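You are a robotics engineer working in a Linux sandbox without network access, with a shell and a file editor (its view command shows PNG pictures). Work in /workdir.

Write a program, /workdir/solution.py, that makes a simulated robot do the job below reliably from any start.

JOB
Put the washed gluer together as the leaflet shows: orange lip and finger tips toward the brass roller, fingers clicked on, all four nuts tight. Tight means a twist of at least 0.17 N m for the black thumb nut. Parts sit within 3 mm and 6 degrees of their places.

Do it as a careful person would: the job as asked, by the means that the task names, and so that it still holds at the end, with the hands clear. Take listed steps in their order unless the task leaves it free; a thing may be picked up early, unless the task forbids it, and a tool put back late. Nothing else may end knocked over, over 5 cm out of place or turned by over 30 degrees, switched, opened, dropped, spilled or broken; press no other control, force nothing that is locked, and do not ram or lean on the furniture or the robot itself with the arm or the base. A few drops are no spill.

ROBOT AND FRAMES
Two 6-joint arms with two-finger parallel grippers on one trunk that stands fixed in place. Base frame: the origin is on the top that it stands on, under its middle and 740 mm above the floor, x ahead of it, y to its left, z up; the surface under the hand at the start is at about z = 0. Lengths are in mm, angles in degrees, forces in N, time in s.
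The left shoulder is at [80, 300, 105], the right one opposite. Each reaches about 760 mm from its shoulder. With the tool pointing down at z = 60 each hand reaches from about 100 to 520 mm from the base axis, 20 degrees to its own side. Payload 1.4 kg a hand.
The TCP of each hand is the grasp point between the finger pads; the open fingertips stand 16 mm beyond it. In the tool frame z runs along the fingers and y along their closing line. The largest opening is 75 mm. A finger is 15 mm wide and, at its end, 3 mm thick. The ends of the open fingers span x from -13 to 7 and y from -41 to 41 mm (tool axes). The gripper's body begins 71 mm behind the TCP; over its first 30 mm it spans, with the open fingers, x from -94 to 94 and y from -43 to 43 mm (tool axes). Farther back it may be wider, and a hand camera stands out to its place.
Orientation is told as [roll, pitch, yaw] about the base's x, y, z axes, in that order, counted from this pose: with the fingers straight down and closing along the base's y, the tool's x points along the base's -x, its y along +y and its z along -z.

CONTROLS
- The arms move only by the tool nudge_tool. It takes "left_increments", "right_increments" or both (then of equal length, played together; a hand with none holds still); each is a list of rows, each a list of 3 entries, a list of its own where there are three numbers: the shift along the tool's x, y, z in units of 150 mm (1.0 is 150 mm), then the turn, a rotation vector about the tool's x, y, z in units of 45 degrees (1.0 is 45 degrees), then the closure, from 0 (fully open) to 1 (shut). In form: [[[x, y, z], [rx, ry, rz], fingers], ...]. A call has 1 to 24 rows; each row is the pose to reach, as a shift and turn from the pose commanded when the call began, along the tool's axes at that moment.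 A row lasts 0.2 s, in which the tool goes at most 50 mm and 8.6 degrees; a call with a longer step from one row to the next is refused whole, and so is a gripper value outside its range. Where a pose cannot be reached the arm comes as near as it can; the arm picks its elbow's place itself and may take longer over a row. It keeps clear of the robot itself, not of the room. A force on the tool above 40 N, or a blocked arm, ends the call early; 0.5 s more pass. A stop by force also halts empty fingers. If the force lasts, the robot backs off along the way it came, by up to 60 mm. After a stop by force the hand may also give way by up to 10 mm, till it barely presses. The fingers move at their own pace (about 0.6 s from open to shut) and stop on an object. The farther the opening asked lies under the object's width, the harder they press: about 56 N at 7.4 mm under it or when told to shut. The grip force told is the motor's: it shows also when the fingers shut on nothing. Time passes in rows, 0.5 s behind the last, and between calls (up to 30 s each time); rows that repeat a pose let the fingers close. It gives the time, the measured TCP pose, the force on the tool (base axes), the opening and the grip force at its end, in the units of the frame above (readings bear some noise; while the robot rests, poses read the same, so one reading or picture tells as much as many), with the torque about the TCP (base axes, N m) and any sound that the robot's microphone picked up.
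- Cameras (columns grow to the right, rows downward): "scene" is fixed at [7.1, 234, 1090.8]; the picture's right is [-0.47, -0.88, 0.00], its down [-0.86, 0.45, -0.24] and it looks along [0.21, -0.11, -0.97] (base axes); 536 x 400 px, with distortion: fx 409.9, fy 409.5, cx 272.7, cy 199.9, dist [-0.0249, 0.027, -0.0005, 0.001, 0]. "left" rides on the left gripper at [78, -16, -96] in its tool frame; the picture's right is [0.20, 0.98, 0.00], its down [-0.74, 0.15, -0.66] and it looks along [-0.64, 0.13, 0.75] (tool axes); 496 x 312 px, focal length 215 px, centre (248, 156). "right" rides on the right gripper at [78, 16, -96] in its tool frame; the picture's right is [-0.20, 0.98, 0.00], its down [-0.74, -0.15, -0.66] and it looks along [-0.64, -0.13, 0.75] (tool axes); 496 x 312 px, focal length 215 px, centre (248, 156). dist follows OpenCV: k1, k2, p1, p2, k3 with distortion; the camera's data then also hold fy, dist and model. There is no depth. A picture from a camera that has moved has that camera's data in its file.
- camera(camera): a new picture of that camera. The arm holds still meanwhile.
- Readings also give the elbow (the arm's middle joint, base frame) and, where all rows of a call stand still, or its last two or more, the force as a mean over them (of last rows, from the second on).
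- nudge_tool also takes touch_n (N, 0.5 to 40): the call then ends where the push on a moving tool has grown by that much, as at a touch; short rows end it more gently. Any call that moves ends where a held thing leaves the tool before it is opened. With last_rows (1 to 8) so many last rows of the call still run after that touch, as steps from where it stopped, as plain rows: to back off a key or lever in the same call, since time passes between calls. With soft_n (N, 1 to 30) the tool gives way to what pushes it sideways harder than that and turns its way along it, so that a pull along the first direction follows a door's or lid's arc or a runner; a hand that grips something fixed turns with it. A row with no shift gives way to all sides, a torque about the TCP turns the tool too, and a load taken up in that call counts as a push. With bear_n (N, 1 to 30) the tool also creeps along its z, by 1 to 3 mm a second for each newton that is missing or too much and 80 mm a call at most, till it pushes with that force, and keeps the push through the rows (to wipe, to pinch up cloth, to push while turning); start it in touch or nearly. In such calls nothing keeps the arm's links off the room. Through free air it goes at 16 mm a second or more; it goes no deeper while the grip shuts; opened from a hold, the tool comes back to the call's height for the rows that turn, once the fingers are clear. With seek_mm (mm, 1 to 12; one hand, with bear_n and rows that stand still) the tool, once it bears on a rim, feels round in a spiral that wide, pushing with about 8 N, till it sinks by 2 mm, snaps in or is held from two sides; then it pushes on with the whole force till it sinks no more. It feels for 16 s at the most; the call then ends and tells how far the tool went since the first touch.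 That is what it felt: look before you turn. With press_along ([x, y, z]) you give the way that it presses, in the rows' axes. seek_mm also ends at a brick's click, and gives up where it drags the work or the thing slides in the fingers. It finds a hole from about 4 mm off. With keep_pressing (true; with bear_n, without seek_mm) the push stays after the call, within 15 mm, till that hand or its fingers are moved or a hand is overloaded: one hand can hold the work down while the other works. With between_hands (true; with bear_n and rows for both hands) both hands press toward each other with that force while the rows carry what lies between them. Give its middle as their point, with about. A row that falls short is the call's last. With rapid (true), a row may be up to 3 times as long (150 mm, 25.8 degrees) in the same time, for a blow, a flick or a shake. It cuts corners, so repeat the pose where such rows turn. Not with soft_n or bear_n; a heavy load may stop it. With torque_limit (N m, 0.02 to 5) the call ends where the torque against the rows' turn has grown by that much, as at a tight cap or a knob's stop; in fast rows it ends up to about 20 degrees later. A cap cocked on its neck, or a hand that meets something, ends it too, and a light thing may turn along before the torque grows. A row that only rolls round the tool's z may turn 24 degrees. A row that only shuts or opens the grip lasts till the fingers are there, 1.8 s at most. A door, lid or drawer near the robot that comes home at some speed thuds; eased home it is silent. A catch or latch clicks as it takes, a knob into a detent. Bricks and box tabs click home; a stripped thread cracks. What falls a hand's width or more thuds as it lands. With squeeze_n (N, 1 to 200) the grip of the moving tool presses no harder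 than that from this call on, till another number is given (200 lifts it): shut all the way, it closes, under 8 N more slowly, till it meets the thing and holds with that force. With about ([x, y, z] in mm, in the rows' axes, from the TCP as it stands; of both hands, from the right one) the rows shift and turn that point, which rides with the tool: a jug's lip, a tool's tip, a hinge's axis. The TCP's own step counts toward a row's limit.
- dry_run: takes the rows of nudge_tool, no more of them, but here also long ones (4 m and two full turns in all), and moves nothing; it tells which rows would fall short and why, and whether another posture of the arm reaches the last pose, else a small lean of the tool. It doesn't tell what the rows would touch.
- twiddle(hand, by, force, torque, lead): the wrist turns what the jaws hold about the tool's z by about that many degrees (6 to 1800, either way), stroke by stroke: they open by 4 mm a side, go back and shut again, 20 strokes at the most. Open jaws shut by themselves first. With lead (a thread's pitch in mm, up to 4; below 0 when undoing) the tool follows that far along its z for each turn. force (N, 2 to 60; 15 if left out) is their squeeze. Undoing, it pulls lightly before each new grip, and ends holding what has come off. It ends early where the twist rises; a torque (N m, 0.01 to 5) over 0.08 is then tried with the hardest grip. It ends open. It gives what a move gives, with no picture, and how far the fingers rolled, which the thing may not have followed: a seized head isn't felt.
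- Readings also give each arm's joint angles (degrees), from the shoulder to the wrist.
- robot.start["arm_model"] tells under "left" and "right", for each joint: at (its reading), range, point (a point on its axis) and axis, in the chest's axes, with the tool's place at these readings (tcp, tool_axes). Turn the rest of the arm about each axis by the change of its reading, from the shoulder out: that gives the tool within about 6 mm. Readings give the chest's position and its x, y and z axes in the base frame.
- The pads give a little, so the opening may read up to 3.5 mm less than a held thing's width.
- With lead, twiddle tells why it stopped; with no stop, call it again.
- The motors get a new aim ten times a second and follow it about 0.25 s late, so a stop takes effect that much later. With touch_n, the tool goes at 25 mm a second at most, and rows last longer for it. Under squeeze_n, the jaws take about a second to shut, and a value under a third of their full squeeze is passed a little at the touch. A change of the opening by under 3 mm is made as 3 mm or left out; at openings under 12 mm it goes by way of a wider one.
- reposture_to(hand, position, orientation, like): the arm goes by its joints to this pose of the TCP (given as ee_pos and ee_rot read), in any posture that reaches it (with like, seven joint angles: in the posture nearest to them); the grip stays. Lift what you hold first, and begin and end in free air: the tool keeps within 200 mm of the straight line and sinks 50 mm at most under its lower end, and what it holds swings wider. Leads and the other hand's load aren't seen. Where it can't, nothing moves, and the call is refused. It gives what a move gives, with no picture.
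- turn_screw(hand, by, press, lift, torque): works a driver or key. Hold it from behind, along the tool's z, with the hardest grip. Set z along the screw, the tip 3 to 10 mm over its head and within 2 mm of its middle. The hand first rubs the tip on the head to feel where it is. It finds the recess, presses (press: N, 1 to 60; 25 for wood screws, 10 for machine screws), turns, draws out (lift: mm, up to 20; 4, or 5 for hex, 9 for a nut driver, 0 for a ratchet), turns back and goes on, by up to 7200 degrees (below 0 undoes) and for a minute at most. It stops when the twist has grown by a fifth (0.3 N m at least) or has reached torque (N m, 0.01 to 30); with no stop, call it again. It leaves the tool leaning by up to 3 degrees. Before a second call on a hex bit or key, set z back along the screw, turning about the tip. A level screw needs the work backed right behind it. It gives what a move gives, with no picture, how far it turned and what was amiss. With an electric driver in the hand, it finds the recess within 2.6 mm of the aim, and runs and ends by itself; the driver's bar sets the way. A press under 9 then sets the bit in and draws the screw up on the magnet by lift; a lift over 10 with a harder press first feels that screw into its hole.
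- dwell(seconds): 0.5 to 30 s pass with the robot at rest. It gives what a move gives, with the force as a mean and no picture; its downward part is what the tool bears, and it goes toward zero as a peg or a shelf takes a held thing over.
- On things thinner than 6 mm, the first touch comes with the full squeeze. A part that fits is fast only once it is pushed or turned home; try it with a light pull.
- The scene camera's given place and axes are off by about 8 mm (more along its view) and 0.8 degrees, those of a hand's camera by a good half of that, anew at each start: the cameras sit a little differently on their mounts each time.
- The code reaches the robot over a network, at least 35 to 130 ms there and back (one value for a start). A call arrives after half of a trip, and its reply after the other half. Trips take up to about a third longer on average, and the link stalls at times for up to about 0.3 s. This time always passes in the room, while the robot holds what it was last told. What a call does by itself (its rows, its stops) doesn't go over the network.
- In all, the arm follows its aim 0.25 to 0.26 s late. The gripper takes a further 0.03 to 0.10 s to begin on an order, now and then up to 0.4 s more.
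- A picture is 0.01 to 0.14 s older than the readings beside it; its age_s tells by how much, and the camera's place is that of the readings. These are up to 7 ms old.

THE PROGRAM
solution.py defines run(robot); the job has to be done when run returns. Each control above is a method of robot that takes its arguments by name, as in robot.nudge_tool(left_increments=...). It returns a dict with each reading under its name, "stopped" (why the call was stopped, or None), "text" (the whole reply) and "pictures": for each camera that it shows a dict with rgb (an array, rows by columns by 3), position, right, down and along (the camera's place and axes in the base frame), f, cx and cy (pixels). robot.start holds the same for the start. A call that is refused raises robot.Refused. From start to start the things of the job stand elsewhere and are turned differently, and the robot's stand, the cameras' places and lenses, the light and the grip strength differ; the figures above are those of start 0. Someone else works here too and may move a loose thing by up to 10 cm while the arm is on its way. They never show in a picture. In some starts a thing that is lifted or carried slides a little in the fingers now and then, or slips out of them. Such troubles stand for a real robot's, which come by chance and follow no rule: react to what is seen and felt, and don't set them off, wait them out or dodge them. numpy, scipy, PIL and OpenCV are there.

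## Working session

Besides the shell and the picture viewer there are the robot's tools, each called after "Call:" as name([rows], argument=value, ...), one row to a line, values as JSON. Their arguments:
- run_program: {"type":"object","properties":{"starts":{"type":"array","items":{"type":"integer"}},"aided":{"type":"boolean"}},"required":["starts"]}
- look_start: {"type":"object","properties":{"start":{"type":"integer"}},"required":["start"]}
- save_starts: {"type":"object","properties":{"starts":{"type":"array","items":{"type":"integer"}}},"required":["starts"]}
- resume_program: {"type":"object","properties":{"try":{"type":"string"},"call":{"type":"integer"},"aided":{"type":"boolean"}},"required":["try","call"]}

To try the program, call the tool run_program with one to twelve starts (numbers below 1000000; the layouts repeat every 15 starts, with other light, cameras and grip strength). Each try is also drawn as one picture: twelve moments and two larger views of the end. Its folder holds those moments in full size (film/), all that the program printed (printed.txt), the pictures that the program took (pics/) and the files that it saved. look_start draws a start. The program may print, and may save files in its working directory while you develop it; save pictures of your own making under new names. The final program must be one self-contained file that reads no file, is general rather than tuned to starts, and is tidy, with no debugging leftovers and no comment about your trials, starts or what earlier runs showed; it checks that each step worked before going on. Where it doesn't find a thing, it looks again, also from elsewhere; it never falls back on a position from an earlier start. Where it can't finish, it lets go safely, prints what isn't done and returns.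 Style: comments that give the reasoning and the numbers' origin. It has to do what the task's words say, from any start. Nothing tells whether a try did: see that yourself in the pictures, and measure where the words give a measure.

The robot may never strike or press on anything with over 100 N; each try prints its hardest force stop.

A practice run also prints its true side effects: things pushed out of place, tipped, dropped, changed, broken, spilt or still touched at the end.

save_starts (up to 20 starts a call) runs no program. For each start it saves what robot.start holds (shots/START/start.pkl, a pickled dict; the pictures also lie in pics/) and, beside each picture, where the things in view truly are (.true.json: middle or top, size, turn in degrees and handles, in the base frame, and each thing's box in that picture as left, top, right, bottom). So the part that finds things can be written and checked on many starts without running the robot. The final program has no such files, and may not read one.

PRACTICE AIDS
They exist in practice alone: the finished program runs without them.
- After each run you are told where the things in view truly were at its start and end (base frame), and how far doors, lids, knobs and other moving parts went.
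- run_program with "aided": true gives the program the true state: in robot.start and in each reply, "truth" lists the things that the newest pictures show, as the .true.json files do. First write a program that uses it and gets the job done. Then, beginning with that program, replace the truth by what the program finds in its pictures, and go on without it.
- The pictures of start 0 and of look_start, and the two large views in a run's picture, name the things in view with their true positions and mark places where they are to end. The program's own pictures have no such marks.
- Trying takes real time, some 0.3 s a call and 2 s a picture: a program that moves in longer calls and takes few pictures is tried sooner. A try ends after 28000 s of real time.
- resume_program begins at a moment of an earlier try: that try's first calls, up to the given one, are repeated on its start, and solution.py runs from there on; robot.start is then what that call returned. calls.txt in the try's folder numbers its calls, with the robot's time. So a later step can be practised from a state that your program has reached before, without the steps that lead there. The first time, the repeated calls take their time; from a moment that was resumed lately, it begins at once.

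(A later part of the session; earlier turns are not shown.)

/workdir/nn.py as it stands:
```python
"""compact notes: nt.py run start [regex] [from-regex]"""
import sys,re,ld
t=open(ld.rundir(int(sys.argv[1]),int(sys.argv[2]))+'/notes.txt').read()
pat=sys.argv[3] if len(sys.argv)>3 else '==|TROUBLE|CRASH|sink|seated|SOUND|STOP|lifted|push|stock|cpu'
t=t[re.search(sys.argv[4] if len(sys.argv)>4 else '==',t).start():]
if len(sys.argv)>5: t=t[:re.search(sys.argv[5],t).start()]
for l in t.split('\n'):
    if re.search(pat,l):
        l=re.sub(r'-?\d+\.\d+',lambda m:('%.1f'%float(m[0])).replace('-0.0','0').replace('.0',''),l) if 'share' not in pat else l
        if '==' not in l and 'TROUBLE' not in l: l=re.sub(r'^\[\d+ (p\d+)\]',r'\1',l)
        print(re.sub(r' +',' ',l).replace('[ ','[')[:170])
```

```bash
cd /workdir && python3 nn.py 17 17 '==|TROUBLE|sink|seated|SOUND|STOP|lifted|bottom' | head -44;  python3 nn.py 17 19 '==|TROUBLE|sink|seated|SOUND|STOP|lifted|bottom' '== brass roller' | head -24
```

```text
== glue pan ('left', (-37, 0, 15), 180, 7) True [353.2 57 14.1 0. 0. -0.9]
p35 lifted 1.6 2.4
p38 sink 1.3,-1.1,2.9 1.8,-0.7,2.2 1.6,-1.1,0.2
p39 bottom [1.4 -1.5 0.2 -0.7 -0.4 -0.4]
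p40 seated 0.7 213 [-0.4 0.2 -0.2 0.8 1.3 0.2]
[133 p40] == bronze bearing ('left', (0, 0, 12), 0, 7) True [354.6 147 25.8 0. 0. -0.9]
[138 p41] TROUBLE it is not where it was
[153 p46] == bronze bearing ('left', (0, 0, 12), 0, 7) True [354.6 147 25.8 0. 0. -0.9]
p48 lifted 1 18.4
p51 sink 0.5,-0.4,59.6 0.9,-0.4,51 1.3,-0.5,42 1.3,-1.3,33.8 1.9,-1.2,26.8 2,-0.9,20.6 2.3,-1.2,13.8 2.2,-1.7,6.6 2.7,-1.1,-0.1
p52 bottom [2.8 -1.7 0.3 -0.8 -0.9 0.8]
p53 seated 0.9 203 [0.1 0.2 -0.4 0.6 -0.4 0.6]
[185 p53] == bronze bearing ('left', (0, 0, 12), 180, 14) True [351.9 -32.9 25.8 0. 0. 179.1]
p55 lifted 1.3 18.4
p58 sink -0.3,1.3,57.8 -1.4,0.6,47 -1.2,1.2,36.3 -1.4,1.4,25.2 -1.8,1.7,15.3 -1.9,2,5.6 -2.1,2.3,-0.1
p59 bottom [-2.7 1 -0.4 0.3 0.7 0.8]
p60 seated 1 159 [-0.9 -0.8 -1 -1.3 0.9 0.2]
[217 p60] == brass roller ('left', (0, 0, -12), 0, 7) True [353.2 57 45.8 0. 0. 179.1]
p62 lifted 5 39.4
p65 sink -0.2,-0.3,11.2 -0.3,0.1,4.4 0.2,0.3,1
p66 bottom [0.6 0.2 1.9 -0.3 0.3 0]
p67 seated 1 188 [0.3 0.1 -0.1 -0.5 0 -0.1 ]
[249 p67] == wiper bar ('right', (0, 0, 9), 0, 14) True [303.3 57.8 40.8 0. 0. -0.9]
p69 lifted 1.1 15.1
p72 sink 0.3,0.2,15.8 -0.2,1,6.3 0.6,0.7,-0.9
p73 bottom [0.7 0.8 -0.7 0.3 0.1 -0.2]
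p74 seated 0.9 157 [0.9 0.4 -3.2 2.5 -0.7 0.2]
[281 p74] == peg bar ('right', (0, 0, 3), 180, 21) True [403.2 56.3 40.8 0. 0. 179.1]
p76 lifted 1.5 15.4
p79 sink 0.3,-0.6,14.2 0.2,-0.8,14.1 -0.2,0,8 -0.6,-0.4,8.3 0.6,-1.8,7.9 1.1,-2.5,7.1
p80 sink 0.6,-0.7,14.2 -0.1,-1.4,9.9 0.1,-2.8,8.1 0.1,-3.1,8.5
p81 sink -2.9,-3.2,18.2 -2.5,-2.6,14.4 -2.7,-2.4,13.9
p83 sink 0.1,-0.8,15.3 -0.3,-0.9,9.5 -1.4,-0.7,9.9 -0.5,-3.5,9.4 -1,-3.3,9
p84 sink 0.4,-0.2,10.3 0.2,-0.1,9.2 0.8,-2.1,8.9 -0.8,-1.3,1.1 0.6,-2.7,1.3 -0.2,-1.9,0.4
p85 bottom [-0.6 -1.2 0.9 -0.6 0.2 0.1]
p86 seated 0.9 212 [-0.8 -0.7 -0.1 -0.6 0.9 -0.1]
[367 p86] == brass finger ('right', (0, 0, 3), 0, 14) True [402.6 12.8 56.8 0. 0. -0.9]
p88 lifted 0.1 12.7
p91 sink -0.8,-0.2,5 -0.8,-0.1,4.6 0.4,-1.3,4.1 -0.3,-0.6,3.9
p92 sink 1.1,-0.7,5.1 1.3,-0.6,4 1.5,-0.8,3.5
p93 sink 0.1,-0.1,4.8 0.3,-0.2,4.3 0.5,0,4 1.2,-0.3,3.9
p94 sink 0.7,0.4,6 1.6,-0.4,5.3 0.6,0.5,5.3 1.2,0,4.6
p95 sink -0.7,0.2,4.8 -0.6,0.2,4.6 0.5,0.2,4.1 1,-0.3,4.2
p96 sink -0.7,-0.5,5.6 0,-0.6,4.9 0.2,-0.8,4.7
== brass roller ('left', (0, 0, -12), 0, 7) True [350.2 62 45.8 0. 0. -179.5]
p55 lifted 5 39.4
p58 sink 0.1,0.8,12.6 -0.2,-0.5,5.9 -0.3,-0.1,-0.7
p59 bottom [-0.3 -0.3 0 -0.2 0 -0.1]
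p60 seated 1 181 [-0.1 -0. -0.9 0.1 0 -0.2]
[231 p60] == wiper bar ('right', (0, 0, 9), 0, 7) True [300.2 61.5 40.8 0. 0. 0.5]
p62 lifted 1.2 15.2
p65 sink -0.1,0.2,21.9 -1,0.8,20.7 -1,0.7,20.5
p66 sink 0.9,-0.3,17.8 -0.3,-0.1,13.6 -0.2,0.3,8 0.2,0.2,8.2 0.2,0.4,6.5 -0.7,0.6,6.2
p68 sink 0.1,-0.4,17 -0.2,0.1,17.9 0.3,-0.5,16.2 0.6,-0.2,13.9
p69 sink 0.2,0.9,18 0.4,1.1,16.4 0.6,1,14.9 0.2,-1.2,7.4 0.3,-0.8,7.3 1.3,-1.3,7.4 0.6,-1.3,7.3
p72 sink 0.1,-0.2,18.7 1.2,2.5,15.1 -0.3,1.8,9.5 1.3,1.3,9.2 0,1.7,9 -0.2,1.8,8.6
p73 sink 1,-0.4,16.5 1.1,0.2,10.5 0.8,0.6,10.5 -0.1,1,10.3 -0.1,0.9,10
p74 sink -0.1,-0.8,15.7 -0.3,0.1,10.8 0.2,-0.2,9.8 -0.7,0.3,9.3
p75 sink -0.7,0,16.5 -0.3,0.8,7.8 0.2,1.2,3.2 0.3,0.8,-0.1
p76 bottom [0.6 -0.7 0.6 0.4 -0.6 0]
p77 seated 0.9 134 [0.7 0.7 -1.9 2.1 0.1 0.2]
[355 p77] == peg bar ('right', (0, 0, 3), 0, 21) True [400.2 62.4 40.8 0. 0. 0.5]
p79 lifted 1.7 15.6
p82 sink -0.5,0.5,17.3 0.1,0.5,12.7 0.6,1.1,9.6
p83 sink -0.3,0.6,10.9 -0.4,1.1,10.2 -0.3,1.9,9.4 -0.2,2.9,7.4
p84 sink -1.4,0.8,11.5 -1,0.9,12 -0.7,1.9,9.1 -0.6,1.7,8
p85 sink -0.6,-0.6,14.6 -0.8,-0.2,15.1 -0.1,-0.1,12.5 0.2,0.2,11.9
p86 sink -0.9,0.4,13.2 -0.6,0.9,13 -0.5,2.1,10 -1.1,3.3,6.6
```

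```bash
cd /workdir && ls && wc -l src/*.py
```

```text
build.py
dv.py
e1.py
e2.py
e3.py
ex.py
fm.py
gm.pkl
gm.py
kin.py
ld.py
mask5.pkl
meas.py
nn.py
pics
pm.py
prog.py
runs
shots
solution.py
src
start0
t1.pkl
t1.py
t10.py
t11.py
t12.py
t13.py
t14.py
t15.py
t16.py
t2.pkl
t2.py
t3.pkl
t3.py
t4.pkl
t4.py
t5.py
t6.py
t7.py
t8.pkl
t8.py
t9.py
v
   35 src/dev.py
   96 src/p0_head.py
  312 src/p1_shapes.py
  192 src/p2_vision.py
  251 src/p3_arm.py
  206 src/p4_parts.py
  272 src/p5_bench.py
  107 src/p6_plans.py
  151 src/p7_handling.py
 1622 total
```

```bash
cd /workdir && cat src/p0_head.py src/p1_shapes.py
```

```text
"""Assembles the wrap gluer in the order of its leaflet.

The arms' readings are off by millimetres and degrees, while the fits leave about half a millimetre.
So every part, the frame and the robot's own fingers are described as solids, and their edges are
fitted to the hand cameras' pictures. A held part is steered by where it is seen against the frame.

Lengths are in mm, forces in N; angles are in degrees unless they are rotation vectors (radians).
Poses are 4 x 4 matrices.
"""
import cv2
import numpy as np
from scipy.spatial import ConvexHull
from scipy.spatial.transform import Rotation

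inv = np.linalg.inv
norm = np.linalg.norm


class Trouble(Exception):
    """A step did not work out; the caller looks again and retries, or gives up."""


# ---------------------------------------------------------------------------------------------
# Poses
# ---------------------------------------------------------------------------------------------

def twist(x):
    """The pose with shift x[:3] and rotation vector x[3:]."""
    T = np.eye(4)
    T[:3, :3] = cv2.Rodrigues(np.array(x[3:], float))[0]
    T[:3, 3] = x[:3]
    return T


def untwist(T):
    return np.concatenate([T[:3, 3], cv2.Rodrigues(T[:3, :3].copy())[0][:, 0]])


def skew(v):
    return np.array([[0, -v[2], v[1]], [v[2], 0, -v[0]], [-v[1], v[0], 0]])


def adjoint(T):
    """Takes a small motion (shift, rotation vector) from the pose's own axes into the outer ones."""
    R = T[:3, :3]
    return np.block([[R, skew(T[:3, 3]) @ R], [np.zeros((3, 3)), R]])


def shift(x=0.0, y=0.0, z=0.0):
    return twist([x, y, z, 0, 0, 0])


def turn(roll=0.0, pitch=0.0, yaw=0.0):
    T = np.eye(4)
    T[:3, :3] = Rotation.from_euler("xyz", [roll, pitch, yaw], degrees=True).as_matrix()
    return T


def moved(T, points):
    return np.asarray(points) @ T[:3, :3].T + T[:3, 3]


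def about(point, T):
    """The motion T with its turn taken about `point`."""
    return shift(*point) @ T @ shift(*-np.asarray(point))


def raised(T, height):
    return shift(z=height) @ T


def yaw_of(T):
    return np.degrees(np.arctan2(T[1, 0], T[0, 0]))


def tilt_of(T):
    return np.degrees(np.arccos(np.clip(T[2, 2], -1, 1)))


def gap(A, B):
    """Distance and angle between two poses."""
    x = untwist(inv(A) @ B)
    return norm(x[:3]), np.degrees(norm(x[3:]))


def blend(A, B, share):
    x = untwist(inv(A) @ B)
    return A @ twist(x * share)


DOWN = turn(pitch=180)  # the tool's axes with the fingers straight down


def tool_pose(position, yaw=0.0, lean=0.0):
    """Fingers down, leaning away from the camera by `lean`; the camera looks toward `yaw`."""
    return shift(*position) @ turn(pitch=-lean, yaw=yaw) @ DOWN
# ---------------------------------------------------------------------------------------------
# Shapes
# ---------------------------------------------------------------------------------------------

class Shape:
    """A union of convex solids, with sample points on its edges and faces."""

    def __init__(self, step):
        self.step = step  # spacing of the edge samples
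        self.solids = []  # (planes, centre, radius)
        self.corners_by_solid = []
        self.rods = []  # cylinders, whose side edges depend on the viewpoint
        self.edges = []  # rows of point, tangent, flag for edges that count even on a flat face
        self.faces = []  # rows of point, normal

    def line(self, a, b, always=True):
        a, b = np.array(a, float), np.array(b, float)
        length = norm(b - a)
        if length > 1.5:
            n = max(1, round(length / self.step))
            for share in (np.arange(n) + 0.5) / n:
                self.edges.append(np.r_[a + share * (b - a), (b - a) / length, always])

    def ring(self, centre, radius, axis=2):
        u, v = np.eye(3)[(axis + 1) % 3], np.eye(3)[(axis + 2) % 3]
        for t in np.linspace(0, 2 * np.pi, max(12, int(2 * np.pi * radius / self.step)), endpoint=False):
            c, s = np.cos(t), np.sin(t)
            self.edges.append(np.r_[centre + radius * (c * u + s * v), c * v - s * u, 1])

    def solid(self, corners, edges=True):
        corners = np.array(corners, float)
        self.corners_by_solid.append(corners)
        hull = ConvexHull(corners)
        planes = hull.equations
        centre = corners.mean(0)
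        distinct = np.unique(planes.round(4), axis=0, return_index=True)[1]
        self.solids.append((planes[distinct], centre, norm(corners - centre, axis=1).max()))
        spread = np.random.default_rng(0)
        for i, triangle in enumerate(hull.simplices):
            a, b, c = corners[triangle]
            count = int(norm(np.cross(b - a, c - a)) / (4 * self.step ** 2) + spread.random())
            for weights in spread.dirichlet([1.5] * 3, count):
                self.faces.append(np.r_[weights @ corners[triangle], planes[i, :3]])
            for j in hull.neighbors[i]:
                if edges and j > i and planes[i, :3] @ planes[j, :3] < 0.95:
                    self.line(*corners[np.intersect1d(triangle, hull.simplices[j])], always=False)

    def box(self, xs, ys, zs, edges=True):
        self.solid([(x, y, z) for x in xs for y in ys for z in zs], edges)

    def prism(self, outline_xz, ys):
        self.solid([(x, y, z) for x, z in outline_xz for y in ys])

    def rod(self, start, end, radius, rings=(True, True)):
        start, end = np.array(start, float), np.array(end, float)
        axis = int(np.argmax(abs(end - start)))
        t = np.arange(16) * np.pi / 8
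        rim = radius * np.roll(np.c_[0 * t, np.cos(t), np.sin(t)], axis, axis=1)
        self.solid(np.vstack([start + rim, end + rim]), edges=False)
        self.rods.append((start, end, radius))
        for centre, drawn in zip((start, end), rings):
            if drawn:
                self.ring(centre, radius, axis)

    def done(self, keep=None):
        """Drops the seams between the solids, and the edge points that `keep` rejects."""
        edges, faces = np.array(self.edges).reshape(-1, 7), np.array(self.faces)
        self.corners = np.vstack(self.corners_by_solid)
        self.centre = (self.corners.min(0) + self.corners.max(0)) / 2
        self.half = self.corners.max(0) - self.centre
        self.radius = norm(self.corners - self.centre, axis=1).max()
        self.faces = faces[self.distance(faces[:, :3] + 0.1 * faces[:, 3:]) > 0]
        self.skin = np.vstack([edges[:, :3], self.faces[:, :3]])
        # Around a seam, half of a small circle lies inside the material.
        u = np.cross(edges[:, 3:6], [0.31, 0.57, 0.76])
        u /= norm(u, axis=1, keepdims=True)
        v = np.cross(edges[:, 3:6], u)
        inside = sum(self.distance(edges[:, :3] + 0.2 * (u * np.cos(t) + v * np.sin(t))) < 0
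                     for t in (np.arange(24) + 0.37) * np.pi / 12)
        real = ((abs(inside - 12) > 1) | (edges[:, 6] > 0)) & (inside < 23)
        if keep:
            real &= keep(*edges[:, :3].T)
        self.edges = edges[real, :6]
        return self

    def distance(self, points, far=10.0):
        """A lower bound of the points' distance from the shape, negative inside, at most `far`."""
        result = np.full(len(points), far)
        close = np.flatnonzero((abs(points - self.centre) < self.half + far).all(1))
        for planes, centre, radius in self.solids if len(close) else ():
            near = close[((points[close] - centre) ** 2).sum(1) < (radius + far) ** 2]
            if len(near):
                result[near] = np.minimum(result[near], (points[near] @ planes[:, :3].T + planes[:, 3]).max(1))
        return result

    def hides(self, eye, points, grow=-0.08):
        """Which points the shape, thickened by `grow`, hides from the eye."""
        rays = points - eye
        units = rays / norm(rays, axis=1, keepdims=True)
        hidden = np.zeros(len(points), bool)
        for planes, centre, radius in self.solids:
            to_centre = centre - eye
            near = to_centre @ to_centre - (units @ to_centre) ** 2 < (radius + 2 * abs(grow)) ** 2
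            near &= ~hidden
            if near.any():
                rate = rays[near] @ planes[:, :3].T + 1e-12
                t = -(planes[:, :3] @ eye + planes[:, 3] - grow) / rate
                hidden[near] = np.where(rate < 0, t, 0).max(1) < np.where(rate > 0, t, 1).min(1).clip(max=1)
        return hidden

    def outline(self, eye):
        """The edge samples (point, tangent) that can be seen from the eye."""
        rows = [self.edges]
        for start, end, radius in self.rods:
            length = norm(end - start)
            axis = (end - start) / length
            out = eye - start - (eye - start) @ axis * axis
            if norm(out) > 1.05 * radius:
                n = max(1, int(length / self.step))
                line = start + np.outer((np.arange(n) + 0.5) / n, end - start)
                c, out = radius / norm(out), out / norm(out)
                for side in (1, -1):
                    offset = radius * (c * out + side * np.sqrt(1 - c * c) * np.cross(axis, out))
                    rows.append(np.c_[line + offset, np.tile(axis, (n, 1))])
        rows = np.vstack(rows)
        return rows[~self.hides(eye, rows[:, :3])]


# The measures below were taken from close pictures of the kit. Every part has its origin at the
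# middle of its underside (the rollers on their axis), and the frame's axes once it is in place:
# y along the rollers, x from the wiper bar toward the peg bar.
BASE_TOP, SILL, NOTCH_FLOOR, PILLAR_TOP, POST_TOP, STUD_TOP = 14.1, 25.8, 43.8, 62.9, 89.8, 109.9
CHEEK_Y, STUD_X, NOTCH_X, PILLAR_X, PILLAR_Y, PEG_PITCH = 90.0, 28.0, 50.0, -66.0, 72.0, 43.5
SIGNS = (1, -1)


def frame_shape():
    s = Shape(3.0)
    s.box((-99, 74), (-113.8, 113.8), (0, BASE_TOP))
    for a in SIGNS:
        ys = (a * 85, a * 94.9)
        s.box((-67.9, 67.9), ys, (BASE_TOP, SILL))
        s.box((-29.8, 29.8), (a * 74.8, a * 78.6), (BASE_TOP, 17.7))  # ribs round the pan
        s.rod((PILLAR_X, a * PILLAR_Y, BASE_TOP), (PILLAR_X, a * PILLAR_Y, PILLAR_TOP), 7)
        s.rod((PILLAR_X, a * PILLAR_Y, PILLAR_TOP), (PILLAR_X, a * PILLAR_Y, 70), 2.8, (True, False))
        for b in SIGNS:
            s.box((b * 38.6, b * 42.4), (a * 40, a * 70), (BASE_TOP, 17.7))
            s.box((b * 37.9, b * 67.9), ys, (SILL, NOTCH_FLOOR))
            for outline in ([(15.1, SILL), (37.9, SILL), (37.9, POST_TOP), (17.5, POST_TOP), (15.1, 85.8)],
                            [(37.9, NOTCH_FLOOR), (44.6, NOTCH_FLOOR), (44.6, 54.4), (42.7, 57.7), (37.9, 57.7)],
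                            [(67.9, NOTCH_FLOOR), (55.4, NOTCH_FLOOR), (55.4, 54.4), (57.3, 57.7), (67.9, 57.7)]):
                s.prism([(b * x, z) for x, z in outline], ys)
            s.rod((b * STUD_X, a * CHEEK_Y, POST_TOP), (b * STUD_X, a * CHEEK_Y, STUD_TOP), 2.85)
    return s.done(lambda x, y, z: z > 1)  # the foot's edge drowns in its shadow


def bearing_shape(floor, height):
    s = Shape(1.5)
    s.box((-14.7, 14.7), (-9.5, 9.5), (0, floor))
    for a in SIGNS:
        s.prism([(a * 5.4, floor), (a * 14.7, floor), (a * 14.7, height), (a * 7.5, height),
                 (a * 5.4, height - 3.2)], (-9.5, 9.5))
        for b in SIGNS:
            s.box((a * 14.7, a * 19), (b * 5.4, b * 9.5), (0, height))
    return s.done()


def finger_shape():
    s = Shape(1.2)
    s.box((-8.9, 8.9), (-6.9, 6.9), (0, 13.7))
    s.prism([(-8.9, 0.5), (-8.9, 6.4), (-34, 3.2), (-34, 1.5)], (-3, 3))
    s.ring((0, 0, 13.7), 3.15)
    return s.done(lambda x, y, z: (x > -9) | (z > 2.5))


def bar_shape(with_lip):
    s = Shape(2.0)
    s.box((-7.9, 7.9), (-84.2, 84.2), (0, 16))
    for a in SIGNS:
        s.box((-4.9, 4.9), (a * 84.2, a * 98), (3, 13))
    if with_lip:
        s.prism([(7.9, 4.2), (7.9, 8.2), (29.9, 5.4), (29.9, 4.2)], (-63.7, 63.7))
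    else:
        for y in (-PEG_PITCH, 0, PEG_PITCH):
            s.rod((0, y, 16), (0, y, 22), 2.35)
    # The steel's sides mirror what lies round them, so only the upper edges show.
    return s.done(lambda x, y, z: (z > 12.9) | ((x > 8) & (z > 5)))


def cap_shape():
    s = Shape(1.5)
    s.box((-39, 39), (-8.9, 8.9), (0, 9.5))
    for a in SIGNS:
        s.ring((a * STUD_X, 0, 9.5), 3.45)
    return s.done()


def nut_shape():
    s = Shape(1.2)
    s.rod((0, 0, 0), (0, 0, 12.8), 12.2)
    s.ring((0, 0, 12.8), 3.0)
    return s.done()


def plate_shape():
    s = Shape(2.0)
    s.box((-28, 28), (-82, 82), (0, 4))
    for a in SIGNS:
        s.box((-28, 28), (a * 61.3, a * 64.3), (4, 14))
        s.ring((0, a * PILLAR_Y, 4), 3.35)
    return s.done(lambda x, y, z: z > 3.9)


def pan_shape():
    s = Shape(2.5)
    s.box((-38, 38), (-74, 74), (0, 2), edges=False)
    for a in SIGNS:
        s.box((a * 36, a * 38), (-74, 74), (0, 24), edges=False)
        s.box((-38, 38), (a * 72, a * 74), (0, 24), edges=False)
        for inset in (-0.1, 2.1):  # the rim's two edges, short of the round corners
            s.line((a * (38 - inset), -67, 24.1), (a * (38 - inset), 67, 24.1))
            s.line((-31, a * (74 - inset), 24.1), (31, a * (74 - inset), 24.1))
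    return s.done()


def roller_shape(radius, shoulder):
    s = Shape(2.0)
    s.rod((0, -65.8, 0), (0, 65.8, 0), radius)
    for a in SIGNS:
        s.rod((0, a * 65.8, 0), (0, a * 80, 0), shoulder)
        s.rod((0, a * 80, 0), (0, a * 100, 0), 5)
    return s.done()


def cradle_shape():
    """The two forks in which a roller lies at the start, in the roller's axes."""
    s = Shape(3.0)
    for a in SIGNS:
        s.box((-16, 16), (a * 69, a * 80), (-25, 5))
    return s.done()


def leaflet_shape():
    """The leaflet's board, which leans back by 30 degrees from the middle of its foot."""
    s = Shape(12.0)
    s.prism([(0, 0), (190, 0), (165, 286)], (-214, 214))
    return s.done()


def jaw_shape():
    """One gripper finger in the tool's axes, with y counted from its pad."""
    s = Shape(1.5)
    sections = [[(x0, y0, z), (7, y0, z), (7, y1, z), (x0, y1, z)] for z, x0, y0, y1 in (
        (16, -3.8, 0, 2.5), (6, -13.6, 0.1, 4.6), (-8, -26.7, 0.85, 6.9), (-25, -42, 1.9, 13.6),
        (-45, -60, 3.1, 22.2), (-62, -85, 4, 29))]
    for lower, upper in zip(sections, sections[1:]):
        s.solid(lower + upper, edges=False)
        for a, b in zip(lower, upper):
            s.line(a, b)
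    for a, b in zip(sections[0], np.roll(sections[0], 1, axis=0)):
        s.line(a, b)
    return s.done(lambda x, y, z: z > -45)


def palm_shape():
    """The racks and rails behind the fingers."""
    s = Shape(4.0)
    s.box((-94, 8), (-60, 60), (-100, -61))
    return s.done()


def wrist_shape():
    """The camera on its stalk and the wrist's motors, generously."""
    s = Shape(6.0)
    s.box((8, 95), (-32, 32), (-120, -78))
    s.box((-85, 8), (-40, 40), (-230, -100))
    return s.done()


def post_shape(radius, height):
    s = Shape(6.0)
    s.rod((0, 0, 0), (0, 0, height), radius)
    return s.done()


FRAME, JAW, PALM, WRIST = frame_shape(), jaw_shape(), palm_shape(), wrist_shape()


def jaw_poses(opening):
    return [shift(y=opening / 2), shift(y=-opening / 2) @ np.diag([1.0, -1, 1, 1])]


def hand_bodies(tool, opening):
    return [(JAW, tool @ jaw) for jaw in jaw_poses(opening)] + [(PALM, tool), (WRIST, tool)]


def clearance(bodies, obstacles, far=10.0):
    """The least distance between two lists of (shape, pose), at most `far`."""
    least = far
    for a, pose_a in bodies:
        back = inv(pose_a)
        for b, pose_b in obstacles:
            b_in_a = back @ pose_b
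            # Most pairs are settled by their bounding boxes.
            if (abs(moved(b_in_a, b.centre) - a.centre) < a.half + abs(b_in_a[:3, :3]) @ b.half + far).all():
                least = min(least, a.distance(moved(b_in_a, b.skin), far).min(),
                            b.distance(moved(inv(b_in_a), a.skin), far).min())
    return least


def lowest(bodies):
    return min(moved(pose, shape.corners)[:, 2].min() for shape, pose in bodies)
```

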